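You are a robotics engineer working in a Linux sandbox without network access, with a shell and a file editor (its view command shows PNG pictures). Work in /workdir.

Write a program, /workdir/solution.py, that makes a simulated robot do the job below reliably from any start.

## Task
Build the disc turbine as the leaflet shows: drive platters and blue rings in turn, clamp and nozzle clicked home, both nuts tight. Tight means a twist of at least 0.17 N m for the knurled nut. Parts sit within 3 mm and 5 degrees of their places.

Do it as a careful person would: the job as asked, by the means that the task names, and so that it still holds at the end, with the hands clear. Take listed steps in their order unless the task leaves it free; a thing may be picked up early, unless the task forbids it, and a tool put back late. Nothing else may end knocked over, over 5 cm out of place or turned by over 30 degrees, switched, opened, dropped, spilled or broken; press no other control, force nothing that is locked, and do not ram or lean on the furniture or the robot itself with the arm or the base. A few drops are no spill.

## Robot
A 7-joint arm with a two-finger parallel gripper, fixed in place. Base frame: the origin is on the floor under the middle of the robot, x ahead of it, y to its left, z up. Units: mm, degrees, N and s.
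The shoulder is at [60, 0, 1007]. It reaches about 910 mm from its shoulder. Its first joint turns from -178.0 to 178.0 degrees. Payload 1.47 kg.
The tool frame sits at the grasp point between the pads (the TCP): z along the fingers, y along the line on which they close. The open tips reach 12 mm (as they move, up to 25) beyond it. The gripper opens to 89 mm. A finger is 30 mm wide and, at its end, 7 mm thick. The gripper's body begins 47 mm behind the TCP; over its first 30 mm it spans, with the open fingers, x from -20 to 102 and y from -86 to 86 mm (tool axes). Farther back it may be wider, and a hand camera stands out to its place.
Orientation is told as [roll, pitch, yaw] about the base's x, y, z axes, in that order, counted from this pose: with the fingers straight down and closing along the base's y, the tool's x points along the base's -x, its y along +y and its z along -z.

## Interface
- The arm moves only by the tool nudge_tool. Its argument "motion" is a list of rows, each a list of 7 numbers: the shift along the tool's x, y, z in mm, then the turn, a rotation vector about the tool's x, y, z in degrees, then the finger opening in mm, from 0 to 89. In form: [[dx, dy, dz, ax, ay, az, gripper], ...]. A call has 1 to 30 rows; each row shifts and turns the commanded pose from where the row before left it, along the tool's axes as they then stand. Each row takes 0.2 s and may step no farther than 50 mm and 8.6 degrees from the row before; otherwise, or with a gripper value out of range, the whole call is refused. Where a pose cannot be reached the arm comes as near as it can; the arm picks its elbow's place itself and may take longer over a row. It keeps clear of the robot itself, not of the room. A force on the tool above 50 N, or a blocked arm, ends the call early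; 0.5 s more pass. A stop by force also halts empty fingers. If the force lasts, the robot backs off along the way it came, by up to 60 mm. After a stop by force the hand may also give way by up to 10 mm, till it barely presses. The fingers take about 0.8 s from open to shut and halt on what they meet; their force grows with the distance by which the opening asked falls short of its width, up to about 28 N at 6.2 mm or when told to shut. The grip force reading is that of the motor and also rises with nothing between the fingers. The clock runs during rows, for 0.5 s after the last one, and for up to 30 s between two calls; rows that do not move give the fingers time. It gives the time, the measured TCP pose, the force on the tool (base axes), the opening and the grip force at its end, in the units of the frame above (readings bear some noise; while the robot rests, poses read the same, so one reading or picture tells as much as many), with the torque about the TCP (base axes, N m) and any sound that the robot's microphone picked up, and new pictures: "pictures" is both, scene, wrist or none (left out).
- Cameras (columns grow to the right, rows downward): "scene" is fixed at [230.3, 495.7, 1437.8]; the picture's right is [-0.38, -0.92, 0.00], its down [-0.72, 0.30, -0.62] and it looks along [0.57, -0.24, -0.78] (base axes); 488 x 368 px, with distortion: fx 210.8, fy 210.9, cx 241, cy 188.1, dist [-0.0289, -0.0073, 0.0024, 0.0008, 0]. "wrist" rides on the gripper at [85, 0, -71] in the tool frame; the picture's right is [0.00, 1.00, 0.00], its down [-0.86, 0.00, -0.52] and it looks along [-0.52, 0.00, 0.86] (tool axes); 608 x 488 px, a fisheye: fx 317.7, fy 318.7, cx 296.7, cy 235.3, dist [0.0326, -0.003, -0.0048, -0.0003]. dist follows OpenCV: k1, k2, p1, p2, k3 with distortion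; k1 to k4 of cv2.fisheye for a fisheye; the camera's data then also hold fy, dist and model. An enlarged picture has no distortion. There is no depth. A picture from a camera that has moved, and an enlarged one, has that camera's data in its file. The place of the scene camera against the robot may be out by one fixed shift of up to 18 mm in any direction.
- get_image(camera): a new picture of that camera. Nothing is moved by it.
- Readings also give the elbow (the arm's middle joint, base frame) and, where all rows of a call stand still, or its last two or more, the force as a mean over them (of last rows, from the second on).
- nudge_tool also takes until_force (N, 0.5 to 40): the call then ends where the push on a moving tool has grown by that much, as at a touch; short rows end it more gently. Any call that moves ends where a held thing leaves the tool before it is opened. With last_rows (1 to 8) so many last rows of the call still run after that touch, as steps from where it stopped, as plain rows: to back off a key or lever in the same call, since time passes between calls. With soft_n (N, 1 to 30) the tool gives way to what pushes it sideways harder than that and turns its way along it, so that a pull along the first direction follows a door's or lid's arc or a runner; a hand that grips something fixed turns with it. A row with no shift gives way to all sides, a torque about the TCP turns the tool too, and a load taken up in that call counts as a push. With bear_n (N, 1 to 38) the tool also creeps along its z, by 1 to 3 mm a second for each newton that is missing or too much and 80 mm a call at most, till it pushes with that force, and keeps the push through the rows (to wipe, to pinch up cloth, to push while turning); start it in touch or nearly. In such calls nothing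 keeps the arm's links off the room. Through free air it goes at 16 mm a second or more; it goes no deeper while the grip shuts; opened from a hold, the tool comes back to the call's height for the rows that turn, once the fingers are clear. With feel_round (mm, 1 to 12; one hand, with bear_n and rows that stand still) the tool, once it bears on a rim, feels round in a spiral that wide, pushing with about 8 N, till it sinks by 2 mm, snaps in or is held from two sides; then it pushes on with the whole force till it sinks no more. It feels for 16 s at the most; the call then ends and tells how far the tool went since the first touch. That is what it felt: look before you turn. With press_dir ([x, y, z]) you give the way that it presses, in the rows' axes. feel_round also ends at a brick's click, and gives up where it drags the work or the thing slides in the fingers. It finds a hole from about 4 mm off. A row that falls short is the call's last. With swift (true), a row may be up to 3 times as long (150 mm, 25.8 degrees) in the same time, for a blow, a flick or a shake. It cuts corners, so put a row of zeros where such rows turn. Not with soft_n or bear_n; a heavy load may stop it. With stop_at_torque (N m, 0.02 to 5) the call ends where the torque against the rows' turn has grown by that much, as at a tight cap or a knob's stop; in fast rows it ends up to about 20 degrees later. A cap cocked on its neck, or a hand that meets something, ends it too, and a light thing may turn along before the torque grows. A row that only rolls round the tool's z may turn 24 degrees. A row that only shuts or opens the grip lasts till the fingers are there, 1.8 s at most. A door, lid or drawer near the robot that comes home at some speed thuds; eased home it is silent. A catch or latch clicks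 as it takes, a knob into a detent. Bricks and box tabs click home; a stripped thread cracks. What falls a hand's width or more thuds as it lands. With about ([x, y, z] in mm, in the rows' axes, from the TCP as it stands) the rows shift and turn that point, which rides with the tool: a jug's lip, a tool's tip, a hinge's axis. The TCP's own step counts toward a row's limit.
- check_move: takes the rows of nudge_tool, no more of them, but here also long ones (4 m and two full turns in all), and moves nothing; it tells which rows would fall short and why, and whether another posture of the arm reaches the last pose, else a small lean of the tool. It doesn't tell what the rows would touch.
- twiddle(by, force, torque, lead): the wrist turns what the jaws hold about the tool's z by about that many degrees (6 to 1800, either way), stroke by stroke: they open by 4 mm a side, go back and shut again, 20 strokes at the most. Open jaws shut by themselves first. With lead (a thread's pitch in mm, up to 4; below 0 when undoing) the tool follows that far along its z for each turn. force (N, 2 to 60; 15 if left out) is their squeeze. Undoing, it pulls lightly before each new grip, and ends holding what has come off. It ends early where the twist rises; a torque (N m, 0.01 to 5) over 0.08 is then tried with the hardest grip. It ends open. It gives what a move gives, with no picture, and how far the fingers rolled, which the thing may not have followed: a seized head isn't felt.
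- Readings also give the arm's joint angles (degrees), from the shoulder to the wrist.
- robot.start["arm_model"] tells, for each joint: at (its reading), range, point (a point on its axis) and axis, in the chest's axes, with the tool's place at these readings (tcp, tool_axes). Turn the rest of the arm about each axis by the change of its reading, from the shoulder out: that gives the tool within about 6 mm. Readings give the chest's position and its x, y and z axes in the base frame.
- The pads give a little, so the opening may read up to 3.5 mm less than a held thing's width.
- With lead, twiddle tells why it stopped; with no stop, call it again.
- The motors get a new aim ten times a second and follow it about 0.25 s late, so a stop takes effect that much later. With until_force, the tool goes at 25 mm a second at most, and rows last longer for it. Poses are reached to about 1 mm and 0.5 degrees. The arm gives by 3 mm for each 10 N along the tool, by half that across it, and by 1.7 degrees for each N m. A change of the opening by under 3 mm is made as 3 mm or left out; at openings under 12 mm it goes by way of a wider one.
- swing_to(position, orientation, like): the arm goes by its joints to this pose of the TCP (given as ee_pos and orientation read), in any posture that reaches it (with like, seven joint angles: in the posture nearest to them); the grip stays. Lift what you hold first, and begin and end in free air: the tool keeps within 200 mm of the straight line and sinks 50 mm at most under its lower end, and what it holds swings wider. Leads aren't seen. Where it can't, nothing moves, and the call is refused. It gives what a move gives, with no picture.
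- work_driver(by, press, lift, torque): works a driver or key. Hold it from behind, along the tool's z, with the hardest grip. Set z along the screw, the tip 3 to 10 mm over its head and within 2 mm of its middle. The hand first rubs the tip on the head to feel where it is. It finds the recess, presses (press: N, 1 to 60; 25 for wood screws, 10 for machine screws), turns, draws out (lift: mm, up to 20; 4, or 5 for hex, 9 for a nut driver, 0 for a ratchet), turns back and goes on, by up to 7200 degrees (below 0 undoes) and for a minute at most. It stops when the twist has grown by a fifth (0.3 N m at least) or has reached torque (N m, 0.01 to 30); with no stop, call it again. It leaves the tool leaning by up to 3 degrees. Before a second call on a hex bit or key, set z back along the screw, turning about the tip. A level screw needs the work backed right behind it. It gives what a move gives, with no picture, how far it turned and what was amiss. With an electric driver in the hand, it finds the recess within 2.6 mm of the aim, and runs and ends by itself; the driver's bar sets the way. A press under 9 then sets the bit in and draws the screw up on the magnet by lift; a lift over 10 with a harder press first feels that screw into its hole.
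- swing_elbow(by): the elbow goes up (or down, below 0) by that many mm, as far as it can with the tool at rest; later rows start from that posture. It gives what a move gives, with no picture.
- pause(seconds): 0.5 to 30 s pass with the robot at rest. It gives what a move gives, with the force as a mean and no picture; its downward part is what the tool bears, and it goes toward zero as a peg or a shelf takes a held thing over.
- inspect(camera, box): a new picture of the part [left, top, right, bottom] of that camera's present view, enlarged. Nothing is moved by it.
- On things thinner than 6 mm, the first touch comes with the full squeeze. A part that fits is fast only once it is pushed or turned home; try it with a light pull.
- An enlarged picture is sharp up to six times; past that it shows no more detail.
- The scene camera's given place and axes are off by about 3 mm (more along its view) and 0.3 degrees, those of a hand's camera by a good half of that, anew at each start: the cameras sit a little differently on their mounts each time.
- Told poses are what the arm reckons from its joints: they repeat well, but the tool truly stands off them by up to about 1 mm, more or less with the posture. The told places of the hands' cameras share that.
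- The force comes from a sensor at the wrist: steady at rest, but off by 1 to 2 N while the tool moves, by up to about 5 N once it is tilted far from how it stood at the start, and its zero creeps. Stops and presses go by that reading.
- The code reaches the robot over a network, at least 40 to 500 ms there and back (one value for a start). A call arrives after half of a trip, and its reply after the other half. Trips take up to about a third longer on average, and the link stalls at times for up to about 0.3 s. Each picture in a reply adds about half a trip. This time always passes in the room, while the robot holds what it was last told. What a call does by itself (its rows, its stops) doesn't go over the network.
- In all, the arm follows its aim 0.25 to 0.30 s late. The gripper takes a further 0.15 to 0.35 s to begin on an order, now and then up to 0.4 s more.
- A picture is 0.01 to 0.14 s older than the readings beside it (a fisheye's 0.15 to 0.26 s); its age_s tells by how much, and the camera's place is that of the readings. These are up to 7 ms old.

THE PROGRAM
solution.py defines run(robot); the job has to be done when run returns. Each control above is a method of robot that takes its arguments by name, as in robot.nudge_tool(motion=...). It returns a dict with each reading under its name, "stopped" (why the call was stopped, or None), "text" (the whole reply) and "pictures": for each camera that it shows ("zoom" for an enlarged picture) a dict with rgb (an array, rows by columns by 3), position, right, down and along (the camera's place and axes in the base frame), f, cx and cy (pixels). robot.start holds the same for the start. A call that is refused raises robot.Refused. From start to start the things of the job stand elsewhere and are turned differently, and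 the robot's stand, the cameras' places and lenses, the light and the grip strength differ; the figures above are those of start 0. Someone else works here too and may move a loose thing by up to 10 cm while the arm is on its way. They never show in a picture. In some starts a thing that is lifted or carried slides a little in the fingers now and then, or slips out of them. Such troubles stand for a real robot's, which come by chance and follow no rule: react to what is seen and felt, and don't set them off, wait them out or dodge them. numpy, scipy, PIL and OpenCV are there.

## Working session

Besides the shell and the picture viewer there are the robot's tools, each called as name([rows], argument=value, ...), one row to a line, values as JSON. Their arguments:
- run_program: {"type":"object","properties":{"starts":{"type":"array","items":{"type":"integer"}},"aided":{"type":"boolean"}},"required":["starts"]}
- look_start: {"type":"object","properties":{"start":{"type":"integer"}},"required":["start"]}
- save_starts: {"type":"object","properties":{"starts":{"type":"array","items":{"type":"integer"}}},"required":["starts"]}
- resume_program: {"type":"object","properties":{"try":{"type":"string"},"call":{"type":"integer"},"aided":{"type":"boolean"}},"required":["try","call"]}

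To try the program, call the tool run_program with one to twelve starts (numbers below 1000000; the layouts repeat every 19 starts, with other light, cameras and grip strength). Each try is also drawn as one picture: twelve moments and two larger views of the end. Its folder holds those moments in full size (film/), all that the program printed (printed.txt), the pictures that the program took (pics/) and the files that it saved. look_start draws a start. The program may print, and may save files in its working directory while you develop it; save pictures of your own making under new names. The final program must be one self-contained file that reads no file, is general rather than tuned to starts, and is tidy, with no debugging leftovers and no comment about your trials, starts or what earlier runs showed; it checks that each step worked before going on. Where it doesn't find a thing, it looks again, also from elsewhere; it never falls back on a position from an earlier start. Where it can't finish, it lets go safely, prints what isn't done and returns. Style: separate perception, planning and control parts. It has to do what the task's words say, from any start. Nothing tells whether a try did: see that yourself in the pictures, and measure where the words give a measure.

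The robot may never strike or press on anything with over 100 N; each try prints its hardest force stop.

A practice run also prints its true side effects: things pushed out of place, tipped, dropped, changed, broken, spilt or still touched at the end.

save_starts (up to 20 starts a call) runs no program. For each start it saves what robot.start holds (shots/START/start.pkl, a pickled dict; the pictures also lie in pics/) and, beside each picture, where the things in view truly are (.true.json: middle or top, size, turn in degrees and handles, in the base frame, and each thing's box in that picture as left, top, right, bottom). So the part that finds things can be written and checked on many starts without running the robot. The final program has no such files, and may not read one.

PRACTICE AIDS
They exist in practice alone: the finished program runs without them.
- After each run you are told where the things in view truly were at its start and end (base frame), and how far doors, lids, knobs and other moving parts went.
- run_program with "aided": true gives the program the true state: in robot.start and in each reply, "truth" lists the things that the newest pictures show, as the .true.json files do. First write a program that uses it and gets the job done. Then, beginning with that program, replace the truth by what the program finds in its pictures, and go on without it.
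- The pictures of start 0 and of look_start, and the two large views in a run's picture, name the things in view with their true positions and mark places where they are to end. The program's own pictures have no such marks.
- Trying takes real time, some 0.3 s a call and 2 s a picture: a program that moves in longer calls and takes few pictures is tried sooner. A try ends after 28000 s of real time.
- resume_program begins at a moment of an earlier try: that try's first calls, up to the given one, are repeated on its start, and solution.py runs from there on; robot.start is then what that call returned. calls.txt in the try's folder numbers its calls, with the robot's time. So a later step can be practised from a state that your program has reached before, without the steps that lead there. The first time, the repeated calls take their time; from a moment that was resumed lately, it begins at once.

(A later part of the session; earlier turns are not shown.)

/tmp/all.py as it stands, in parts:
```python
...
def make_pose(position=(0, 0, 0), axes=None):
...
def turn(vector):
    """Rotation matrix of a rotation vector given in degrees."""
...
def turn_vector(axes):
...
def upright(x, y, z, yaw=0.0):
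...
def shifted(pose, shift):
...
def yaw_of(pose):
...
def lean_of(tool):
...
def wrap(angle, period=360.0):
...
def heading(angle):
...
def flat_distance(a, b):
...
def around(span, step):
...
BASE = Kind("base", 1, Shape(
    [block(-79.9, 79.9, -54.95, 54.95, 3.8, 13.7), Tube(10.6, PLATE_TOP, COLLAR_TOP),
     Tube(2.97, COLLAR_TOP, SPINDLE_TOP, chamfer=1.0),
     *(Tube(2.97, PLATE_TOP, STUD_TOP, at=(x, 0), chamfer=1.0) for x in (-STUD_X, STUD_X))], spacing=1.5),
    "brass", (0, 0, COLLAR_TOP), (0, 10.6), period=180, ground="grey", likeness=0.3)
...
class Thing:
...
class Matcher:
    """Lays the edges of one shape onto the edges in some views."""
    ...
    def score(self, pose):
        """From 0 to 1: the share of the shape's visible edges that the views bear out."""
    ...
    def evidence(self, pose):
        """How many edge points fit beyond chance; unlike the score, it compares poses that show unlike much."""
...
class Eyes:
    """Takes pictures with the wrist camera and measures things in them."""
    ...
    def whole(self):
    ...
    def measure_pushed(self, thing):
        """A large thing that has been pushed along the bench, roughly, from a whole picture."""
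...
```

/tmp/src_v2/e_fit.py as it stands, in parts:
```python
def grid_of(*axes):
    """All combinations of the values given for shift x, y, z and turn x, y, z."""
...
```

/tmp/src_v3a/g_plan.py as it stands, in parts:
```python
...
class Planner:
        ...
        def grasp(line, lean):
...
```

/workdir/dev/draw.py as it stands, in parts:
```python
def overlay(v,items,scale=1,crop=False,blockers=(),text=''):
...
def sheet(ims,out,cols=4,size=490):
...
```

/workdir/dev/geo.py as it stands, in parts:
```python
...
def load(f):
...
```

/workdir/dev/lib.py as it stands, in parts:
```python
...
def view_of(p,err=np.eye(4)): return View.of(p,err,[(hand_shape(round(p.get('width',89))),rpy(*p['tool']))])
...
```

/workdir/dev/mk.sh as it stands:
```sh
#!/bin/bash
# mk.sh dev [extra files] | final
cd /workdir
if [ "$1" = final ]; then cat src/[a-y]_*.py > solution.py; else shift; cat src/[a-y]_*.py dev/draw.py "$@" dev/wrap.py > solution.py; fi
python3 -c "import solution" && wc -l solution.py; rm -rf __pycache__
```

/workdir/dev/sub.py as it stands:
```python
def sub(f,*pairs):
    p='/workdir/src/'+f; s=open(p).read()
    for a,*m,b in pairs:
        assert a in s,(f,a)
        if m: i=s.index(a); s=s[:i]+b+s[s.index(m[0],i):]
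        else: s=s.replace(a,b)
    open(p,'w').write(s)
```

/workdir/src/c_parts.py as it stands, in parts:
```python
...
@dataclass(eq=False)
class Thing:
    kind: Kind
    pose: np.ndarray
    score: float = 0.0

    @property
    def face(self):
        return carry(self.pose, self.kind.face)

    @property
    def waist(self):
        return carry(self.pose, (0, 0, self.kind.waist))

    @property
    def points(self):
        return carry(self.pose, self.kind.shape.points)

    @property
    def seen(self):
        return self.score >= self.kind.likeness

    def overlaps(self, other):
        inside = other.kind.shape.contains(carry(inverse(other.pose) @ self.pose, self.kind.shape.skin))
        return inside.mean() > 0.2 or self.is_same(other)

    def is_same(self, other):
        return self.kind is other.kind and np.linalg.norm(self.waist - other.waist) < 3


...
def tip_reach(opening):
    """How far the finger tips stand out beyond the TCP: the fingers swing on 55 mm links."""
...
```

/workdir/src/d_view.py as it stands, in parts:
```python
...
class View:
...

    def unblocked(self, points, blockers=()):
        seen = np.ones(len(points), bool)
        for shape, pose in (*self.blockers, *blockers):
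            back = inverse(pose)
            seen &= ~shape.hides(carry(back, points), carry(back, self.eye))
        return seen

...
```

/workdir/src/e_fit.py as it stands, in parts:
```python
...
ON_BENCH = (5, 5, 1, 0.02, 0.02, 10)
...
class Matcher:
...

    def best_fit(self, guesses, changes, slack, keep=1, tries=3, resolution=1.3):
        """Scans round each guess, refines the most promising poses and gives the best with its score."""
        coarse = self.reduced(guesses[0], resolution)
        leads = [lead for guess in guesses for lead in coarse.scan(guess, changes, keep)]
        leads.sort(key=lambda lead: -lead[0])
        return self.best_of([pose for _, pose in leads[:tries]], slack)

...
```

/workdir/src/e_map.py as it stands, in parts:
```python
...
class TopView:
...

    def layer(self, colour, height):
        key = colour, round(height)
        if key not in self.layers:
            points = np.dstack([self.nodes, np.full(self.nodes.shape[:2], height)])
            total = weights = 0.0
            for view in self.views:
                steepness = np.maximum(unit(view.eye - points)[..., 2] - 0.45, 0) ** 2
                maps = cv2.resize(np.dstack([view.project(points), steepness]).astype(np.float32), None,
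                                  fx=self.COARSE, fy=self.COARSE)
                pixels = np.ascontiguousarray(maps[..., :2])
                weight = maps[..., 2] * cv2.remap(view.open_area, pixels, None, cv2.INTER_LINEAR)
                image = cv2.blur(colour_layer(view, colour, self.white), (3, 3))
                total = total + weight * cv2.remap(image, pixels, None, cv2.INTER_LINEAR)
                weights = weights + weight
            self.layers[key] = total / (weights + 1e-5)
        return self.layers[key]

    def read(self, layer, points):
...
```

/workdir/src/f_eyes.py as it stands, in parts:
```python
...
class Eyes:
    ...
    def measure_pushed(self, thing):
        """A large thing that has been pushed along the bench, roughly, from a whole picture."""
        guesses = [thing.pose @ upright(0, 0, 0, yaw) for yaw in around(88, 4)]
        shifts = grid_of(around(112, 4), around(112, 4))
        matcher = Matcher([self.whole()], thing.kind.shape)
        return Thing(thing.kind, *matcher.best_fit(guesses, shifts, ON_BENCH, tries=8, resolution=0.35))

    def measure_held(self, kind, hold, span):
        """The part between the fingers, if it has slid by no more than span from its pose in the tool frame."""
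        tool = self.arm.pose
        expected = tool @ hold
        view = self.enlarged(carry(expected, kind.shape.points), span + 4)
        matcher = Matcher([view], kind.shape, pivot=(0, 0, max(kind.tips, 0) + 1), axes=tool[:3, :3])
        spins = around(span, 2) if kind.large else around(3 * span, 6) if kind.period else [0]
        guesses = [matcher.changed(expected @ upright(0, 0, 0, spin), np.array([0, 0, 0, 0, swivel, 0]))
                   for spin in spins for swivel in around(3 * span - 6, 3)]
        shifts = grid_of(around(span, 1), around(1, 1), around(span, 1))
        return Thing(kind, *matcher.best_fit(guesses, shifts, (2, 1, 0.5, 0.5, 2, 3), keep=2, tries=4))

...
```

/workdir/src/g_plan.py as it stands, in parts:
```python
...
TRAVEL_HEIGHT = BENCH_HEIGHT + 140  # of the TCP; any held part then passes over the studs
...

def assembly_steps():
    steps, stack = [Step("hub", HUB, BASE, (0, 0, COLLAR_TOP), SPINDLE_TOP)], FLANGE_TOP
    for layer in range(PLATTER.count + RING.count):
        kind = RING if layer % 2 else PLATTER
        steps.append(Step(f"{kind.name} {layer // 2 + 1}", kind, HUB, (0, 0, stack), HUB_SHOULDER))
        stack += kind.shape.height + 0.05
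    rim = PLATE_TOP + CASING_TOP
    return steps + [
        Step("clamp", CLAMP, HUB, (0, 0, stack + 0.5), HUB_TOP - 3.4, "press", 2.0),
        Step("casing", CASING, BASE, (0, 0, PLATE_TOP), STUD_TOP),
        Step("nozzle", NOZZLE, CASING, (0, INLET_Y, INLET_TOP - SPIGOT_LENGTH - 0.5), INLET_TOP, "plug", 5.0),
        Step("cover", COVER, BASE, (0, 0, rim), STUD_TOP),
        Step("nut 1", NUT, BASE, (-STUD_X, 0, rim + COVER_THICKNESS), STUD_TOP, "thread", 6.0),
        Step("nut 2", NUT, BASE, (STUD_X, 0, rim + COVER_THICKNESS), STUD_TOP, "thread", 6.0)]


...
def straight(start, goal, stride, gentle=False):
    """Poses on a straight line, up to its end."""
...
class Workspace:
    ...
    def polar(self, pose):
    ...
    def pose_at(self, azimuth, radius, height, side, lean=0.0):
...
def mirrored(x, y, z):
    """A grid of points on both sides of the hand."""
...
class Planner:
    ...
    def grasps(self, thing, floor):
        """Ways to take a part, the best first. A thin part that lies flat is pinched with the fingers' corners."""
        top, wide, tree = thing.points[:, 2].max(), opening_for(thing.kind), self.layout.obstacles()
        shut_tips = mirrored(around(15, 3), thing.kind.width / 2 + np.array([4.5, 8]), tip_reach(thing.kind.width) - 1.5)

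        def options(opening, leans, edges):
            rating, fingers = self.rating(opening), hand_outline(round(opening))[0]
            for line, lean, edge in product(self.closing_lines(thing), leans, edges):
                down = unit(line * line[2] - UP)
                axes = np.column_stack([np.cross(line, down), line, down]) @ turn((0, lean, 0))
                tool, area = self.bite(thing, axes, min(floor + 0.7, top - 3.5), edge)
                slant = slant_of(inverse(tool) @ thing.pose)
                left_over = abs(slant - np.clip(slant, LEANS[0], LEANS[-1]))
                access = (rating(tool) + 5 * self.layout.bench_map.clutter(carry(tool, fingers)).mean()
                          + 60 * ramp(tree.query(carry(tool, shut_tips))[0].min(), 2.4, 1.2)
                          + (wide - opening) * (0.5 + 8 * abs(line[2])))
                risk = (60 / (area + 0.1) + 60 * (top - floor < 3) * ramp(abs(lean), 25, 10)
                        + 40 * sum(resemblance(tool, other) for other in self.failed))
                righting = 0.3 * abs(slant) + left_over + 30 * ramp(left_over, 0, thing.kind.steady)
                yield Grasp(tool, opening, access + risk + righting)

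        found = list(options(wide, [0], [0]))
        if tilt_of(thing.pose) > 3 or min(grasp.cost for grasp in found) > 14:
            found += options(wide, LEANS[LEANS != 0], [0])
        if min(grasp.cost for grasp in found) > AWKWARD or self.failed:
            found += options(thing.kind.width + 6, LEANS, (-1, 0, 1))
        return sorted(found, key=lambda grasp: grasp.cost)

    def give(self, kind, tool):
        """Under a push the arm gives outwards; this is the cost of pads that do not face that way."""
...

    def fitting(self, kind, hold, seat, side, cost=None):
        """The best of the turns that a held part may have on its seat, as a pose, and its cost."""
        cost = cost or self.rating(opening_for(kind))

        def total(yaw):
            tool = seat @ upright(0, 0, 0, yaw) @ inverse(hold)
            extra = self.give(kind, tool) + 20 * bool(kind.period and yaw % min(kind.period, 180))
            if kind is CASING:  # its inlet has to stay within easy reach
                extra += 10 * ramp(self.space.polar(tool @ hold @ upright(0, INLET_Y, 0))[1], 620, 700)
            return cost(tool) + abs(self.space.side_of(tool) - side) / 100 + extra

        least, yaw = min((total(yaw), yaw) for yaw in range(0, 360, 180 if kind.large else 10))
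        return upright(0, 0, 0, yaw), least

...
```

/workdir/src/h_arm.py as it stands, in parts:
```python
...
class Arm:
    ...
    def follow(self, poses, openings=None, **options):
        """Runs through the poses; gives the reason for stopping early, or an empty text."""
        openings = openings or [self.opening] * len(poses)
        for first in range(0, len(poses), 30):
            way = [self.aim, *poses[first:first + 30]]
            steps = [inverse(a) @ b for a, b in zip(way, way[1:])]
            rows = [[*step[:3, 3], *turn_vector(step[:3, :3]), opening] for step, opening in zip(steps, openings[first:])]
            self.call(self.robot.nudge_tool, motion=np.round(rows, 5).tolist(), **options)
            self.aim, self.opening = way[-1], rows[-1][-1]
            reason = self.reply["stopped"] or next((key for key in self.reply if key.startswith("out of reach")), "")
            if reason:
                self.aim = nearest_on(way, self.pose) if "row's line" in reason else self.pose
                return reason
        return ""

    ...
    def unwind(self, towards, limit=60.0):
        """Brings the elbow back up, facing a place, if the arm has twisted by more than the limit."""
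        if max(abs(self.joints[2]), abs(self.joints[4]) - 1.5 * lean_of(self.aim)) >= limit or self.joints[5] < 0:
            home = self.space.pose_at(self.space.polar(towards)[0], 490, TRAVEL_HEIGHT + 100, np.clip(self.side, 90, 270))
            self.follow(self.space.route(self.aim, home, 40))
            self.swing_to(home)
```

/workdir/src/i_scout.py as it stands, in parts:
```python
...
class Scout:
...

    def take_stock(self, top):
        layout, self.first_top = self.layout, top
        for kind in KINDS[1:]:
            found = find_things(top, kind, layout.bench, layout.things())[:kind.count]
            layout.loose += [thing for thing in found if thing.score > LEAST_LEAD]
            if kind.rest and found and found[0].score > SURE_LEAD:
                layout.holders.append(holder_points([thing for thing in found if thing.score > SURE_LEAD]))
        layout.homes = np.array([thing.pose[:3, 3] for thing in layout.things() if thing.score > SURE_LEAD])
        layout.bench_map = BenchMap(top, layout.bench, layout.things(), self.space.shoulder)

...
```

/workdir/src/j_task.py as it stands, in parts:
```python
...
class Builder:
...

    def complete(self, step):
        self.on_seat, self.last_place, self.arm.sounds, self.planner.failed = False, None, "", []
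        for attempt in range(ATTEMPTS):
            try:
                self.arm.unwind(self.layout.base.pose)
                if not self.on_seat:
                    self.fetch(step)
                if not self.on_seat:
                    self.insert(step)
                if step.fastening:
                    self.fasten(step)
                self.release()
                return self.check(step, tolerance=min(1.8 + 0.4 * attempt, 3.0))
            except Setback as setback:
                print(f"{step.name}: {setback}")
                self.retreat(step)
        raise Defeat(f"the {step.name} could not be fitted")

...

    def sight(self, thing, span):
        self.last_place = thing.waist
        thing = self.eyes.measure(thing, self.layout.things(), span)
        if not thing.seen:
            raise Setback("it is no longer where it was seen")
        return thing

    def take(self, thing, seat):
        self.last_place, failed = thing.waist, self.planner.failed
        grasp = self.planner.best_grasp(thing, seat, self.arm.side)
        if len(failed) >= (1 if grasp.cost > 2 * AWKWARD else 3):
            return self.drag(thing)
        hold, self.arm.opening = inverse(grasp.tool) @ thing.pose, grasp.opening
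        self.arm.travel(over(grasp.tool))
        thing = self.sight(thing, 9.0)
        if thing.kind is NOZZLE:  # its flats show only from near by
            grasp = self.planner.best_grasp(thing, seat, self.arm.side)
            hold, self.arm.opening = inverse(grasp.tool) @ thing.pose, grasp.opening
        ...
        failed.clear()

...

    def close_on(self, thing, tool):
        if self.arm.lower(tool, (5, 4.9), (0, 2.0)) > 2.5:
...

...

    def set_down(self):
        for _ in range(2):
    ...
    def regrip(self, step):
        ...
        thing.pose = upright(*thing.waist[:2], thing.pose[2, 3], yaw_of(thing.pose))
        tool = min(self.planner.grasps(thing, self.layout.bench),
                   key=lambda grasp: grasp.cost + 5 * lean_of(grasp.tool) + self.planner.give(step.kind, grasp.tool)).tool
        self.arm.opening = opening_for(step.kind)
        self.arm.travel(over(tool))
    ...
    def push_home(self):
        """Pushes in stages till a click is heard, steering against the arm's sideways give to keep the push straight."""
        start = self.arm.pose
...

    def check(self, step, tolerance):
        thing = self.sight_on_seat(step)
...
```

```bash
cd /workdir; python3 - <<'E'
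exec(open('/workdir/dev/sub.py').read())
def doc(sig,text,ind=8): return (sig+'\n', sig+'\n'+' '*ind+'"""'+text+'"""\n')
sub('g_plan.py',('''        shut_tips = mirrored(around(15, 3), thing.kind.width / 2 + np.array([4.5, 8]), tip_reach(thing.kind.width) - 1.5)
''','''        width = thing.kind.width
        shut_tips = mirrored(around(15, 3), width / 2 + np.array([4.5, 8]), tip_reach(width) - 1.5)
'''),doc('def assembly_steps():','The steps of the leaflet, in their order.',4))
sub('h_arm.py',('''            rows = [[*step[:3, 3], *turn_vector(step[:3, :3]), opening] for step, opening in zip(steps, openings[first:])]
''','''            rows = [[*step[:3, 3], *turn_vector(step[:3, :3]), opening]
                    for step, opening in zip(steps, openings[first:])]
'''),('''            home = self.space.pose_at(self.space.polar(towards)[0], 490, TRAVEL_HEIGHT + 100, np.clip(self.side, 90, 270))
''','''            azimuth, _ = self.space.polar(towards)
            home = self.space.pose_at(azimuth, 490, TRAVEL_HEIGHT + 100, np.clip(self.side, 90, 270))
'''))
sub('j_task.py',('''        tool = min(self.planner.grasps(thing, self.layout.bench),
                   key=lambda grasp: grasp.cost + 5 * lean_of(grasp.tool) + self.planner.give(step.kind, grasp.tool)).tool
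''','''        tool = self.planner.upright_grasp(thing).tool
'''),
('''"""Pushes in stages till a click is heard, steering against the arm's sideways give to keep the push straight."""''','''"""Pushes in stages till a click is heard, steering against the arm's sideways give."""'''),
doc('    def complete(self, step):','Does one step; after a setback it goes on from wherever the part then is.'),
doc('    def sight(self, thing, span):','Measures a waiting part anew.'),
doc('    def take(self, thing, seat):','Picks a part up, measuring it twice on the way down.'),
doc('    def close_on(self, thing, tool):','Comes down to a grasp and checks by the opening that the part is held.'),
doc('    def set_down(self):','Puts the held part on a free place of the bench.'),
doc('    def check(self, step, tolerance):','Looks whether the part sits on its seat, with the hand off it.'))
sub('g_plan.py',('''    def fitting(self,''','''    def upright_grasp(self, thing):
        """The grasp by which a part on its seat is pushed or screwed home."""
        return min(self.grasps(thing, self.layout.bench),
                   key=lambda grasp: grasp.cost + 5 * lean_of(grasp.tool) + self.give(thing.kind, grasp.tool))

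    def fitting(self,'''))
sub('c_parts.py',doc('class Thing:','One part in one pose; the score tells how well the pictures bear that out.',4))
sub('i_scout.py',doc('    def take_stock(self, top):','Enters the waiting parts and the free bench into the layout.'))
sub('e_map.py',doc('    def layer(self, colour, height):','The map of one colour, as if everything lay at that height.'))
sub('d_view.py',doc('    def unblocked(self, points, blockers=()):','Which points are hidden neither by the hand nor by the given shapes.'))
E
sleep 500; cat /tmp/c0 /tmp/c1 | grep -v '^ok'; cat /tmp/c0 /tmp/c1 | wc -l
```

```text
BAD 017_start121 0 casing 0.14 [514.  68. 761.] 3 (510, 66, 762, 0) 62s
BAD 017_start45 27 nut 0.37 [512. 324. 815.] 178 (511, 323, 816, 180) 26s
44
```

```bash
cd /workdir; grep stray runs/017_start121/printed.txt; sleep 420; cat /tmp/c0 /tmp/c1 | grep -v '^ok'; cat /tmp/c0 /tmp/c1 | grep 'casing\|nozzle'
```

```text
   stray casing near [520.  31. 864.] score 0.14 mid [514.34  67.55 761.37] tilt 3 83s
   stray casing near [513.  75. 772.] score 0.41 mid [514.28  74.69 761.76] tilt 0 112s
BAD 017_start121 0 casing 0.14 [514.  68. 761.] 3 (510, 66, 762, 0) 62s
28 of 29
BAD 017_start45 27 nut 0.37 [512. 324. 815.] 178 (511, 323, 816, 180) 26s
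BAD 017_start47 1 nozzle 0.00 [319. 294. 806.] 0 (323, 325, 763, 90) 83s
27 of 29
ok  015_start43 0 casing 0.44 [482. 226. 780.] 4 (490, 231, 780, 3) 60s
ok  015_start45 0 nozzle 0.44 [476. 263. 747.] 90 (476, 262, 747, 90) 77s
BAD 017_start121 0 casing 0.14 [514.  68. 761.] 3 (510, 66, 762, 0) 62s
ok  017_start43 0 casing 0.42 [479. 234. 777.] 0 (487, 239, 777, 0) 62s
ok  017_start43 2 nozzle 0.51 [538. 295. 747.] 90 (538, 295, 747, 90) 40s
ok  017_start45 1 casing 0.31 [509. 224. 779.] 13 (504, 216, 778, 13) 65s
ok  017_start45 3 nozzle 0.50 [480. 268. 747.] 90 (480, 267, 747, 90) 43s
ok  017_start47 0 casing 0.46 [499.  84. 762.] 0 (507, 80, 762, 0) 61s
ok  017_start47 2 nozzle 0.45 [323. 325. 762.] 90 (323, 325, 763, 90) 42s
ok  017_start49 0 casing 0.43 [547. -67. 762.] 0 (555, -65, 762, 0) 66s
ok  014_start51 2 nozzle 0.55 [459. 152. 748.] 91 (458, 153, 747, 90) 42s
ok  015_start45 2 nozzle 0.44 [476. 263. 747.] 90 (476, 262, 747, 90) 40s
ok  017_start121 1 casing 0.41 [514.  75. 762.] 0 (510, 66, 762, 0) 47s
ok  017_start43 1 nozzle 0.43 [538. 295. 746.] 90 (538, 295, 747, 90) 79s
ok  017_start45 0 casing 0.38 [513. 224. 779.] 14 (508, 215, 778, 14) 63s
ok  017_start45 2 nozzle 0.37 [480. 268. 747.] 90 (480, 267, 747, 90) 84s
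BAD 017_start47 1 nozzle 0.00 [319. 294. 806.] 0 (323, 325, 763, 90) 83s
ok  017_start49 2 nozzle 0.51 [527. 327. 747.] 90 (526, 326, 747, 90) 42s
```

```bash
cd /workdir; cat > /tmp/t2.py <<'E'
exec(open('/workdir/dev/lib.py').read())
import re
rng=np.random.default_rng(0)
for d in ('017_start43','017_start45','017_start46','017_start47','017_start49','015_start44','015_start48'):
    txt=open(f'/workdir/runs/{d}/printed.txt').read()
    m=re.findall(r'base \[([^\]]*)\] (\S+)',txt)[1]; base=upright(*map(float,m[0].split()),float(m[1]))
    mm=re.findall(r'mount \[([^\]]*)\] \[([^\]]*)\]',txt)[1]; err=make_pose(list(map(float,mm[0].split())),turn(list(map(float,mm[1].split()))))
    L=pickle.load(open(f'/workdir/runs/{d}/log.pkl','rb')); out=[]
    for i,(n,k,r) in enumerate(L):
        if n=='get_image' and L[i-1][0]=='pause':
            p=r['pictures']['wrist']; p['rgb']=cv2.imdecode(p['rgb'],1); q=L[i-1][2]; p['tool']=(q['ee_pos'],q['orientation']); p['width']=q['width']
            dist=np.linalg.norm(base[:2,3]-q['ee_pos'][:2])
            if dist>130: continue
            e=Eyes.__new__(Eyes); e.whole=lambda: view_of(p,err)
            g=shifted(base,heading(rng.uniform(0,360))*rng.uniform(30,100))@upright(0,0,0,rng.uniform(-40,40))
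            t=e.measure_pushed(Thing(BASE,g)); out.append(f'{dist:.0f}:{flat_distance(t.pose,base):.1f}/{wrap(yaw_of(t.pose)-yaw_of(base)):.1f}')
    print(d,out,flush=True); del L
E
python3 /tmp/t2.py
```

```text
017_start43 ['7:2.8/-1.3', '59:0.6/0.2', '52:166.0/88.0', '56:1.9/0.2']
017_start45 ['62:1.0/-1.6', '1:204.6/-20.2', '52:1.1/-1.0', '29:204.6/-16.6']
017_start46 ['1:2.2/0.4', '58:2.9/-3.8', '1:1.3/2.6']
017_start47 ['50:0.6/0.0', '98:44.7/79.0', '105:172.7/75.2']
017_start49 ['52:3.4/-0.4', '115:1.5/5.9', '53:243.6/5.6']
015_start44 ['10:1.6/0.9', '1:0.5/0.0', '76:175.7/19.9', '111:6.1/-0.5', '0:0.6/0.1']
015_start48 ['9:0.6/0.2', '7:2.4/2.1', '3:6.5/-3.1', '2:2.7/-1.0']
```

```bash
cd /workdir; python3 - <<'E'
s=open('/tmp/t2.py').read()
s=s.replace("            t=e.measure_pushed(Thing(BASE,g));","""            t=e.measure_pushed(Thing(BASE,g)); v=e.whole(); M=Matcher([v],BASE.shape)
            if flat_distance(t.pose,base)>5: IM.append(overlay(v,[(BASE.shape,t.pose)],1,False,[],f'{M.score(t.pose):.2f} {M.evidence(t.pose):.0f} true {M.score(base):.2f} {M.evidence(base):.0f}'))
            pass;""").replace("import re","import re; IM=[]")+"sheet(IM,'/tmp/a.png',5,300)\n"
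open('/tmp/t2.py','w').write(s)
E
python3 /tmp/t2.py >/dev/null
```

```text
(no output)
```

View /tmp/a.png

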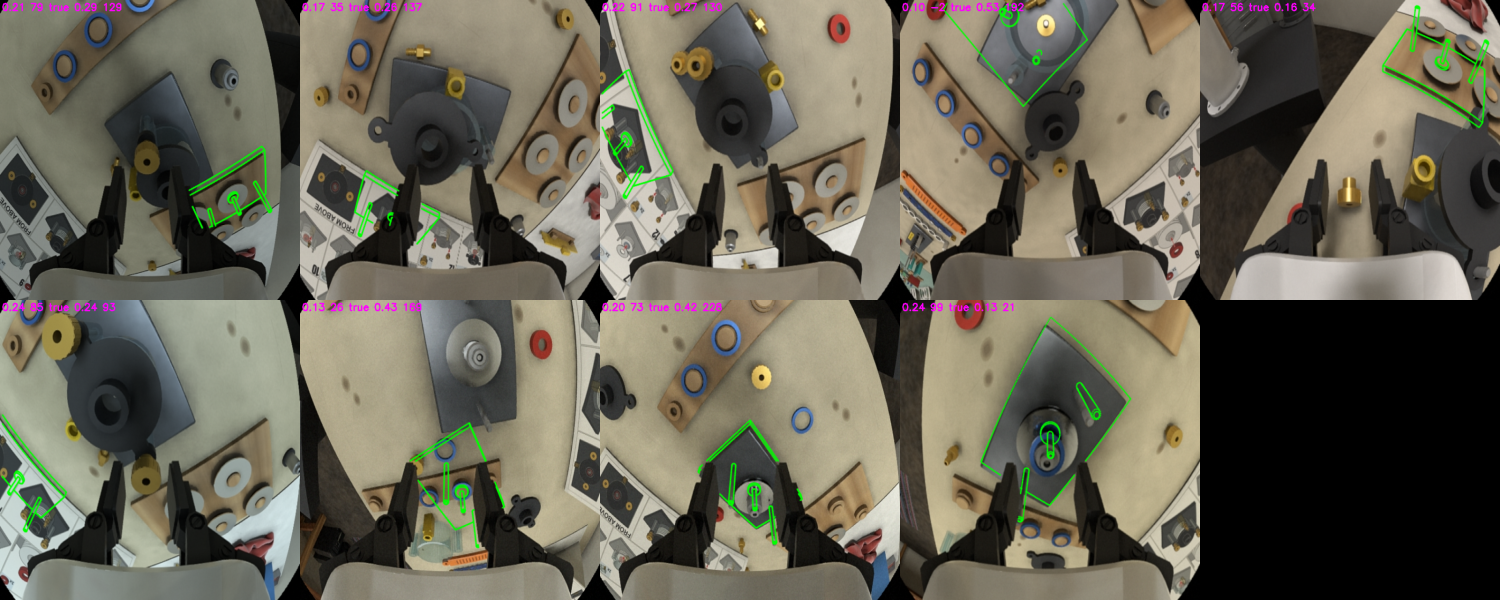

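```bash
cd /workdir; python3 - <<'E'
exec(open('/workdir/dev/sub.py').read())
sub('e_fit.py',('tries=3, resolution=1.3):','tries=3, resolution=1.3, **options):'),('leads[:tries]], slack)','leads[:tries]], slack, **options)'))
sub('f_eyes.py',('        guesses = [thing.pose @ upright(0, 0, 0, yaw) for yaw in around(88','    def measure_held','''        guesses = [thing.pose @ upright(x, y, 0, yaw) for x, y in product(around(88, 44), repeat=2)
                   for yaw in around(88, 4) if np.hypot(x, y) < 110]
        matcher = Matcher([self.whole()], thing.kind.shape)
        return Thing(thing.kind, *matcher.best_fit(guesses, grid_of(around(21, 3), around(21, 3)), ON_BENCH,
                                                   tries=60, resolution=0.4, reaches=(5, 4, 3, 2, 1, 1)))

'''))
E
time python3 /tmp/t2.py
```

```text
017_start43 ['7:0.3/-0.0', '59:0.4/0.1', '52:3.1/-0.0', '56:1.7/0.0']
017_start45 ['62:0.4/-0.0', '1:218.6/71.9', '52:0.3/-0.0', '29:195.5/-17.9']
017_start46 ['1:1.1/-0.4', '58:0.3/0.0', '1:0.5/0.0']
017_start47 ['50:0.6/0.0', '98:0.5/0.1', '105:173.2/75.4']
017_start49 ['52:0.6/-0.0', '115:0.5/-0.0', '53:0.5/0.0']
015_start44 ['10:0.8/-0.0', '1:0.4/0.0', '76:0.7/0.1', '111:6.0/-0.6', '0:0.6/0.0']
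015_start48 ['9:6.0/-0.1', '7:0.4/0.1', '3:3.6/-2.3', '2:3.4/-2.2']
real	3m5.161s
user	3m4.984s
sys	0m0.233s
```

```bash
cd /workdir; cp -r src /tmp/src_v3b; dev/mk.sh dev; timeout 500 python3 dev/smoke.py 016_start47 2>&1 | tail -5 | cut -c1-200 | sed 's/  */ /g'; ls
```

```text
2065 solution.py
#283 r0 inspect
 error [0. 0. 0.] 0.0
The turbine is built.
#284 r0 nudge_tool {'motion': 5} t=0.0 p=[302.4, 364.3, 940.0] o=[-0.0, 0.0, -41.6] F=[0.0, 0.0, 0.0] T=[0.0, 0.0, 0.0] w=35.4 g=0.1 J=[0, 0, 0, 110, 0, 70, -82] 
 
dev
pics
runs
shots
solution.py
src
start0
tab.py
```

run_program(starts=[191,198,200,201,202,204])

```text
start 191: the program ran to its end; ended at 1019 s after 424 calls; force stops 0; side effects: none; picture: runs/018_start191/film.png
truly, at the start (base frame, mm): turbine base middle [586.0, 367.0, 779.0], turned 49.0 degrees; rotor hub middle [234.0, 397.0, 759.0], turned -80.0 degrees; drive platter middle [291.0, 490.0, 762.0], turned -45.0 degrees; spacer ring middle [518.0, 137.0, 760.0], turned -43.0 degrees; drive platter middle [386.0, 455.0, 762.0], turned -45.0 degrees; spacer ring middle [558.0, 180.0, 760.0], turned -43.0 degrees; drive platter middle [351.0, 551.0, 762.0], turned -45.0 degrees; spacer ring middle [598.0, 222.0, 760.0], turned -43.0 degrees; drive platter middle [447.0, 516.0, 762.0], turned -45.0 degrees; spacer ring middle [638.0, 264.0, 760.0], turned -43.0 degrees; drive platter middle [412.0, 612.0, 762.0], turned -45.0 degrees; turbine casing middle [635.0, 63.0, 762.0], turned -149.0 degrees; turbine cover middle [794.0, 195.0, 751.0], turned 38.0 degrees; platter clamp middle [412.0, 244.0, 745.0], turned 79.0 degrees; air nozzle middle [459.0, 292.0, 756.0], turned -71.0 degrees; knurled nut middle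 [508.0, 235.0, 750.0], turned 133.0 degrees
truly, at the end (base frame, mm): turbine base middle [586.0, 367.0, 779.0], turned 48.0 degrees; rotor hub middle [586.0, 367.0, 778.0], turned -121.0 degrees; turbine casing middle [579.0, 374.0, 777.0], turned -132.0 degrees; turbine cover middle [586.0, 367.0, 811.0], turned 48.0 degrees; platter clamp middle [586.0, 367.0, 793.0], turned 71.0 degrees; air nozzle middle [548.0, 401.0, 807.0], turned -72.0 degrees; knurled nut middle [551.0, 328.0, 816.0], turned 95.0 degrees; knurled nut middle [620.0, 406.0, 816.0], turned 108.0 degrees; leaflet middle [690.0, 632.0, 873.0], turned -38.0 degrees; ring holder middle [594.0, 217.0, 751.0], turned -43.0 degrees; platter holder middle [384.0, 518.0, 753.0], turned -45.0 degrees; pack cover middle [797.0, 76.0, 744.0], turned 45.0 degrees
 -30.6] F=[0.2, 0.6, -0.2] T=[-0.08, 0.05, -0.03] w=35.1 g=0.2 J=[23, 55, 26, 53, -22, 76, -105] mean force: [0.08, 0.52, -0.21]
#423 r2 inspect
     fit nut score 0.76 at [619.83 405.66 806.17] yaw 48.7 tilt 0.5 change [-0.31  0.17 -6.77 -0.17  0.44 -0.  ]
   error [-0.39  0.14  0.23] 0.5
The turbine is built.
#424 r2 nudge_tool {'motion': 5} t=1018.6 p=[619.4, 405.6, 939.3] o=[0.2, 0.1, -30.5] F=[0.2, 0.5, -0.5] T=[-0.07, 0.06, -0.03] w=35.1 g=0.0 J=[26, 55, 26, 42, -21, 86, -107] 
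                                                                                                                                                                                                                                                                                                                                                                                                                                                                                                                                                                                                                                                                                                                                                                                                                                                                                                                                                                                                                                                                                                                                                                                                                                                                                                                                                                                                                                                                                                                                                                                                                                                                                                                                                                                                                                                                                                                                                                                                                                                                       real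 2063 calls 425

start 198: the program ran to its end; ended at 5241 s after 1068 calls; force stops 0; side effects: none; picture: runs/018_start198/film.png
truly, at the start (base frame, mm): turbine base middle [531.0, -138.0, 779.0], turned -83.0 degrees; rotor hub middle [276.0, -117.0, 759.0], turned -56.0 degrees; drive platter middle [366.0, 110.0, 762.0], turned -85.0 degrees; spacer ring middle [360.0, -272.0, 760.0], turned -90.0 degrees; drive platter middle [417.0, 22.0, 762.0], turned -85.0 degrees; spacer ring middle [418.0, -272.0, 760.0], turned -90.0 degrees; drive platter middle [451.0, 118.0, 762.0], turned -85.0 degrees; spacer ring middle [476.0, -273.0, 760.0], turned -90.0 degrees; drive platter middle [502.0, 30.0, 762.0], turned -85.0 degrees; spacer ring middle [534.0, -273.0, 760.0], turned -90.0 degrees; drive platter middle [537.0, 126.0, 762.0], turned -85.0 degrees; turbine casing middle [425.0, -379.0, 762.0], turned 172.0 degrees; turbine cover middle [589.0, -405.0, 751.0], turned -31.0 degrees; platter clamp middle [323.0, -209.0, 745.0], turned 71.0 degrees; air nozzle middle [385.0, -76.0, 756.0], turned 38.0 degrees; knurled nut middle [341.0, -110.0, 750.0], turned -133.0 degrees
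truly, at the end (base frame, mm): turbine base middle [531.0, -138.0, 779.0], turned -83.0 degrees; drive platter middle [531.0, -139.0, 764.0], turned 161.0 degrees; drive platter middle [532.0, -138.0, 769.0], turned -77.0 degrees; drive platter middle [532.0, -139.0, 775.0], turned -77.0 degrees; drive platter middle [531.0, -139.0, 780.0], turned -74.0 degrees; drive platter middle [532.0, -138.0, 786.0], turned -119.0 degrees; turbine casing middle [343.0, -464.0, 787.0], turned 123.0 degrees; turbine cover middle [589.0, -405.0, 751.0], turned -31.0 degrees; platter clamp middle [531.0, -138.0, 793.0], turned 68.0 degrees; air nozzle middle [385.0, -76.0, 756.0], turned 38.0 degrees; knurled nut middle [341.0, -110.0, 750.0], turned -133.0 degrees; knurled nut middle [625.0, 8.0, 750.0], turned 48.0 degrees; tray divider middle [612.0, 370.0, 769.0], turned -90.0 degrees; red rag middle [424.0, 360.0, 761.0], its own corners [[379.0, 440.0, 744.0], [355.0, 357.0, 741.0], [489.0, 309.0, 741.0], [399.0, 436.0, 741.0]], 23% lying open; divider stand middle [612.0, 370.0, 748.0], turned -90.0 degrees; platter holder middle [455.0, 72.0, 753.0], turned -85.0 degrees
6.7] F=[2.4, -2.0, 0.7] T=[0.32, 0.36, 0.0] w=88.5 g=0.0 J=[14, 14, 16, 112, -5, 55, -112] mean force: [2.33, -1.9, 0.54]
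#1067 r2 inspect
   stray casing near [596. 288. 785.] score 0.00 mid [596.   288.   807.19] tilt 0 49s
Giving up: the casing was not found. Not done: casing, nozzle, cover, nut 1, nut 2.
#1068 r24 nudge_tool {'motion': 4} t=5240.9 p=[518.4, 246.2, 939.6] o=[0.0, -0.1, -36.7] F=[2.4, -2.0, 0.2] T=[0.32, 0.35, -0.01] w=88.5 g=0.1 J=[13, 11, 16, 108, -4, 61, -112] 
                                                                                                                                                                                                                                                                                                                                                                                                                                                                                                                                                                                                                                                                                                                                                                                                                                                                                                                                                                                                                                                                                                                                                                                                                                                                                                                                                                                                                                                                                                                                                                                                                                                                                                                                                                                                                                                                                                                                                                                                                                                                       real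 9750 calls 1069

start 200: the program ran to its end; ended at 1115 s after 389 calls; force stops 0; side effects: none; picture: runs/018_start200/film.png
truly, at the start (base frame, mm): turbine base middle [429.0, 245.0, 779.0], turned -53.0 degrees; rotor hub middle [621.0, 330.0, 759.0], turned 143.0 degrees; drive platter middle [167.0, 347.0, 762.0], turned -41.0 degrees; spacer ring middle [463.0, 84.0, 760.0], turned -45.0 degrees; drive platter middle [264.0, 320.0, 762.0], turned -41.0 degrees; spacer ring middle [504.0, 125.0, 760.0], turned -45.0 degrees; drive platter middle [223.0, 412.0, 762.0], turned -41.0 degrees; spacer ring middle [545.0, 166.0, 760.0], turned -45.0 degrees; drive platter middle [321.0, 385.0, 762.0], turned -41.0 degrees; spacer ring middle [586.0, 207.0, 760.0], turned -45.0 degrees; drive platter middle [279.0, 477.0, 762.0], turned -41.0 degrees; turbine casing middle [574.0, -5.0, 762.0], turned -142.0 degrees; turbine cover middle [684.0, 144.0, 751.0], turned 25.0 degrees; platter clamp middle [289.0, 209.0, 745.0], turned 27.0 degrees; air nozzle middle [399.0, 114.0, 756.0], turned -90.0 degrees; knurled nut middle [384.0, 588.0, 750.0], turned -36.0 degrees
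truly, at the end (base frame, mm): turbine base middle [429.0, 244.0, 779.0], turned -53.0 degrees; drive platter middle [430.0, 245.0, 764.0], turned -154.0 degrees; drive platter middle [430.0, 245.0, 769.0], turned -43.0 degrees; drive platter middle [430.0, 245.0, 775.0], turned -54.0 degrees; drive platter middle [430.0, 244.0, 780.0], turned -65.0 degrees; drive platter middle [430.0, 244.0, 786.0], turned -73.0 degrees; turbine casing middle [422.0, 239.0, 777.0], turned -53.0 degrees; turbine cover middle [430.0, 245.0, 811.0], turned 127.0 degrees; platter clamp middle [430.0, 244.0, 793.0], turned 15.0 degrees; air nozzle middle [389.0, 215.0, 807.0], turned -112.0 degrees; knurled nut middle [398.0, 286.0, 816.0], turned -101.0 degrees; knurled nut middle [461.0, 203.0, 816.0], turned 19.0 degrees; platter holder middle [258.0, 382.0, 753.0], turned -41.0 degrees; ring holder middle [541.0, 162.0, 751.0], turned -45.0 degrees; leaflet middle [701.0, 507.0, 873.0], turned -44.0 degrees
.4, 0.1, -29.1] F=[0.6, -0.7, 0.2] T=[0.11, 0.09, 0.0] w=34.8 g=0.0 J=[4, 2, 37, 130, -2, 49, -109] mean force: [0.65, -0.82, 0.28]
#388 r2 inspect
     fit nut score 0.73 at [397.36 287.25 806.57] yaw 127.1 tilt 0.8 change [-0.89  0.3  -5.96  0.65  0.52  0.  ]
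   error [-0.99  0.42  1.04] 0.8
The turbine is built.
#389 r1 nudge_tool {'motion': 5} t=1114.9 p=[396.4, 287.6, 939.8] o=[-0.3, 0.2, -29.1] F=[0.4, -0.9, 0.2] T=[0.14, 0.06, 0.0] w=34.8 g=0.0 J=[4, -4, 36, 125, 3, 58, -112] 
                                                                                                                                                                                                                                                                                                                                                                                                                                                                                                                                                                                                                                                                                                                                                                                                                                                                                                                                                                                                                                                                                                                                                                                                                                                                                                                                                                                                                                                                                                                                                                                                                                                                                                                                                                                                                                                                                                                                                                                                                                                                       real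 2560 calls 390

start 201: the program ran to its end; ended at 917 s after 352 calls; force stops 0; side effects: none; picture: runs/018_start201/film.png
truly, at the start (base frame, mm): turbine base middle [506.0, 239.0, 779.0], turned -50.0 degrees; rotor hub middle [190.0, 287.0, 759.0], turned -56.0 degrees; drive platter middle [237.0, 364.0, 762.0], turned -49.0 degrees; spacer ring middle [499.0, 49.0, 760.0], turned -45.0 degrees; drive platter middle [330.0, 324.0, 762.0], turned -49.0 degrees; spacer ring middle [540.0, 90.0, 760.0], turned -45.0 degrees; drive platter middle [302.0, 421.0, 762.0], turned -49.0 degrees; spacer ring middle [581.0, 131.0, 760.0], turned -45.0 degrees; drive platter middle [395.0, 381.0, 762.0], turned -49.0 degrees; spacer ring middle [622.0, 172.0, 760.0], turned -45.0 degrees; drive platter middle [366.0, 478.0, 762.0], turned -49.0 degrees; turbine casing middle [558.0, -67.0, 762.0], turned 100.0 degrees; turbine cover middle [747.0, 136.0, 751.0], turned 161.0 degrees; platter clamp middle [641.0, 6.0, 745.0], turned 49.0 degrees; air nozzle middle [391.0, 211.0, 756.0], turned 93.0 degrees; knurled nut middle [657.0, 296.0, 750.0], turned 113.0 degrees
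truly, at the end (base frame, mm): turbine base middle [506.0, 238.0, 779.0], turned -51.0 degrees; drive platter middle [506.0, 238.0, 764.0], turned -59.0 degrees; drive platter middle [506.0, 238.0, 769.0], turned -49.0 degrees; drive platter middle [506.0, 238.0, 775.0], turned -89.0 degrees; drive platter middle [506.0, 238.0, 780.0], turned -69.0 degrees; drive platter middle [505.0, 238.0, 786.0], turned -80.0 degrees; turbine casing middle [513.0, 244.0, 777.0], turned 129.0 degrees; turbine cover middle [506.0, 238.0, 811.0], turned 129.0 degrees; platter clamp middle [506.0, 238.0, 793.0], turned 77.0 degrees; air nozzle middle [545.0, 270.0, 807.0], turned 129.0 degrees; knurled nut middle [473.0, 278.0, 816.0], turned 83.0 degrees; knurled nut middle [538.0, 197.0, 816.0], turned -110.0 degrees; platter holder middle [332.0, 387.0, 753.0], turned -49.0 degrees; ring holder middle [576.0, 127.0, 751.0], turned -45.0 degrees; leaflet middle [672.0, 489.0, 873.0], turned -44.0 degrees
, -56.4] F=[-0.4, -0.2, 0.2] T=[0.0, -0.06, -0.03] w=35.2 g=0.2 J=[10, 12, 25, 118, -7, 50, -85] mean force: [-0.38, -0.24, 0.41]
#351 r2 inspect
     fit nut score 0.79 at [473.12 279.02 805.76] yaw 128.9 tilt 0.8 change [-0.1   0.67 -6.68  0.77 -0.02 -0.  ]
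   error [-0.09  0.82  0.32] 0.8
The turbine is built.
#352 r2 nudge_tool {'motion': 5} t=917.3 p=[474.2, 276.2, 940.1] o=[0.3, -0.5, -56.4] F=[-0.3, 0.0, 0.4] T=[-0.02, -0.05, -0.03] w=35.2 g=0.1 J=[9, 7, 26, 114, -4, 60, -87] 
                                                                                                                                                                                                                                                                                                                                                                                                                                                                                                                                                                                                                                                                                                                                                                                                                                                                                                                                                                                                                                                                                                                                                                                                                                                                                                                                                                                                                                                                                                                                                                                                                                                                                                                                                                                                                                                                                                                                                                                                                                                                       real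 2070 calls 353

start 202: the program ran to its end; ended at 871 s after 356 calls; force stops 0; side effects: none; picture: runs/018_start202/film.png
truly, at the start (base frame, mm): turbine base middle [460.0, 361.0, 779.0], turned -45.0 degrees; rotor hub middle [506.0, 521.0, 759.0], turned -131.0 degrees; drive platter middle [202.0, 437.0, 762.0], turned -38.0 degrees; spacer ring middle [461.0, 152.0, 760.0], turned -47.0 degrees; drive platter middle [301.0, 415.0, 762.0], turned -38.0 degrees; spacer ring middle [504.0, 191.0, 760.0], turned -47.0 degrees; drive platter middle [254.0, 505.0, 762.0], turned -38.0 degrees; spacer ring middle [546.0, 231.0, 760.0], turned -47.0 degrees; drive platter middle [353.0, 484.0, 762.0], turned -38.0 degrees; spacer ring middle [589.0, 270.0, 760.0], turned -47.0 degrees; drive platter middle [306.0, 574.0, 762.0], turned -38.0 degrees; turbine casing middle [600.0, 118.0, 762.0], turned -122.0 degrees; turbine cover middle [712.0, 224.0, 751.0], turned -79.0 degrees; platter clamp middle [162.0, 367.0, 745.0], turned -54.0 degrees; air nozzle middle [426.0, 243.0, 756.0], turned -167.0 degrees; knurled nut middle [373.0, 633.0, 750.0], turned 32.0 degrees
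truly, at the end (base frame, mm): turbine base middle [460.0, 360.0, 779.0], turned -45.0 degrees; drive platter middle [461.0, 361.0, 764.0], turned -53.0 degrees; drive platter middle [461.0, 361.0, 769.0], turned -43.0 degrees; drive platter middle [461.0, 361.0, 775.0], turned -43.0 degrees; drive platter middle [461.0, 361.0, 780.0], turned -31.0 degrees; drive platter middle [461.0, 361.0, 786.0], turned -62.0 degrees; turbine casing middle [453.0, 353.0, 777.0], turned -45.0 degrees; turbine cover middle [461.0, 361.0, 811.0], turned -45.0 degrees; air nozzle middle [424.0, 324.0, 807.0], turned -165.0 degrees; knurled nut middle [423.0, 397.0, 816.0], turned -15.0 degrees; knurled nut middle [497.0, 324.0, 816.0], turned 117.0 degrees; platter holder middle [290.0, 477.0, 753.0], turned -38.0 degrees; ring holder middle [542.0, 227.0, 751.0], turned -47.0 degrees; leaflet middle [650.0, 629.0, 873.0], turned -40.0 degrees
1.2, -33.2] F=[0.2, 0.2, 0.3] T=[-0.03, 0.03, 0.02] w=34.7 g=0.0 J=[20, 20, 31, 109, -14, 54, -89] mean force: [0.07, 0.15, 0.33]
#355 r2 inspect
     fit nut score 0.77 at [422.5  397.77 806.57] yaw 135.1 tilt 0.4 change [-0.71  0.57 -6.17  0.32  0.18  0.  ]
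   error [-0.74  0.63  0.83] 0.4
The turbine is built.
#356 r2 nudge_tool {'motion': 5} t=870.6 p=[423.0, 396.8, 939.8] o=[0.5, -1.2, -33.2] F=[0.4, 0.0, 0.3] T=[-0.01, 0.07, 0.03] w=34.7 g=0.1 J=[19, 16, 32, 104, -11, 62, -92] 
                                                                                                                                                                                                                                                                                                                                                                                                                                                                                                                                                                                                                                                                                                                                                                                                                                                                                                                                                                                                                                                                                                                                                                                                                                                                                                                                                                                                                                                                                                                                                                                                                                                                                                                                                                                                                                                                                                                                                                                                                                                                       real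 1955 calls 357

start 204: the program ran to its end; ended at 856 s after 335 calls; force stops 0; side effects: none; picture: runs/018_start204/film.png
truly, at the start (base frame, mm): turbine base middle [472.0, 348.0, 779.0], turned -43.0 degrees; rotor hub middle [297.0, 225.0, 759.0], turned -159.0 degrees; drive platter middle [223.0, 445.0, 762.0], turned -35.0 degrees; spacer ring middle [428.0, 119.0, 760.0], turned -45.0 degrees; drive platter middle [323.0, 427.0, 762.0], turned -35.0 degrees; spacer ring middle [469.0, 161.0, 760.0], turned -45.0 degrees; drive platter middle [273.0, 515.0, 762.0], turned -35.0 degrees; spacer ring middle [510.0, 202.0, 760.0], turned -45.0 degrees; drive platter middle [373.0, 498.0, 762.0], turned -35.0 degrees; spacer ring middle [551.0, 243.0, 760.0], turned -45.0 degrees; drive platter middle [322.0, 586.0, 762.0], turned -35.0 degrees; turbine casing middle [535.0, 49.0, 762.0], turned -47.0 degrees; turbine cover middle [639.0, 151.0, 751.0], turned 110.0 degrees; platter clamp middle [344.0, 181.0, 745.0], turned 135.0 degrees; air nozzle middle [320.0, 292.0, 756.0], turned -153.0 degrees; knurled nut middle [518.0, 453.0, 750.0], turned 93.0 degrees
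truly, at the end (base frame, mm): turbine base middle [472.0, 348.0, 779.0], turned -43.0 degrees; drive platter middle [473.0, 348.0, 764.0], turned -50.0 degrees; drive platter middle [473.0, 348.0, 769.0], turned -39.0 degrees; drive platter middle [473.0, 348.0, 775.0], turned -38.0 degrees; drive platter middle [473.0, 348.0, 780.0], turned -48.0 degrees; turbine casing middle [466.0, 341.0, 777.0], turned -43.0 degrees; turbine cover middle [472.0, 348.0, 811.0], turned 137.0 degrees; air nozzle middle [437.0, 310.0, 807.0], turned -163.0 degrees; knurled nut middle [434.0, 384.0, 816.0], turned 36.0 degrees; knurled nut middle [510.0, 313.0, 816.0], turned 66.0 degrees; platter holder middle [310.0, 489.0, 753.0], turned -35.0 degrees; leaflet middle [639.0, 534.0, 873.0], turned -43.0 degrees; ring holder middle [506.0, 197.0, 751.0], turned -45.0 degrees
 -0.8, -42.3] F=[0.2, 0.0, 0.3] T=[-0.01, 0.03, 0.0] w=34.7 g=0.1 J=[31, 18, 17, 109, -7, 53, -87] mean force: [0.23, -0.15, 0.29]
#334 r2 inspect
     fit nut score 0.72 at [433.92 384.31 806.86] yaw 136.9 tilt 0.7 change [-0.66  0.74 -5.78  0.22  0.69  0.  ]
   error [-0.78  0.78  1.22] 0.7
The turbine is built.
#335 r2 nudge_tool {'motion': 5} t=855.5 p=[435.0, 382.8, 940.0] o=[0.3, -0.8, -42.3] F=[0.3, 0.2, 0.0] T=[-0.04, 0.03, 0.01] w=34.7 g=0.1 J=[30, 14, 18, 104, -6, 62, -88] 
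                                                                                                                                                                                                                                                                                                                                                                                                                                                                                                                                                                                                                                                                                                                                                                                                                                                                                                                                                                                                                                                                                                                                                                                                                                                                                                                                                                                                                                                                                                                                                                                                                                                                                                                                                                                                                                                                                                                                                                                                                                                                       real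 1767 calls 336
```

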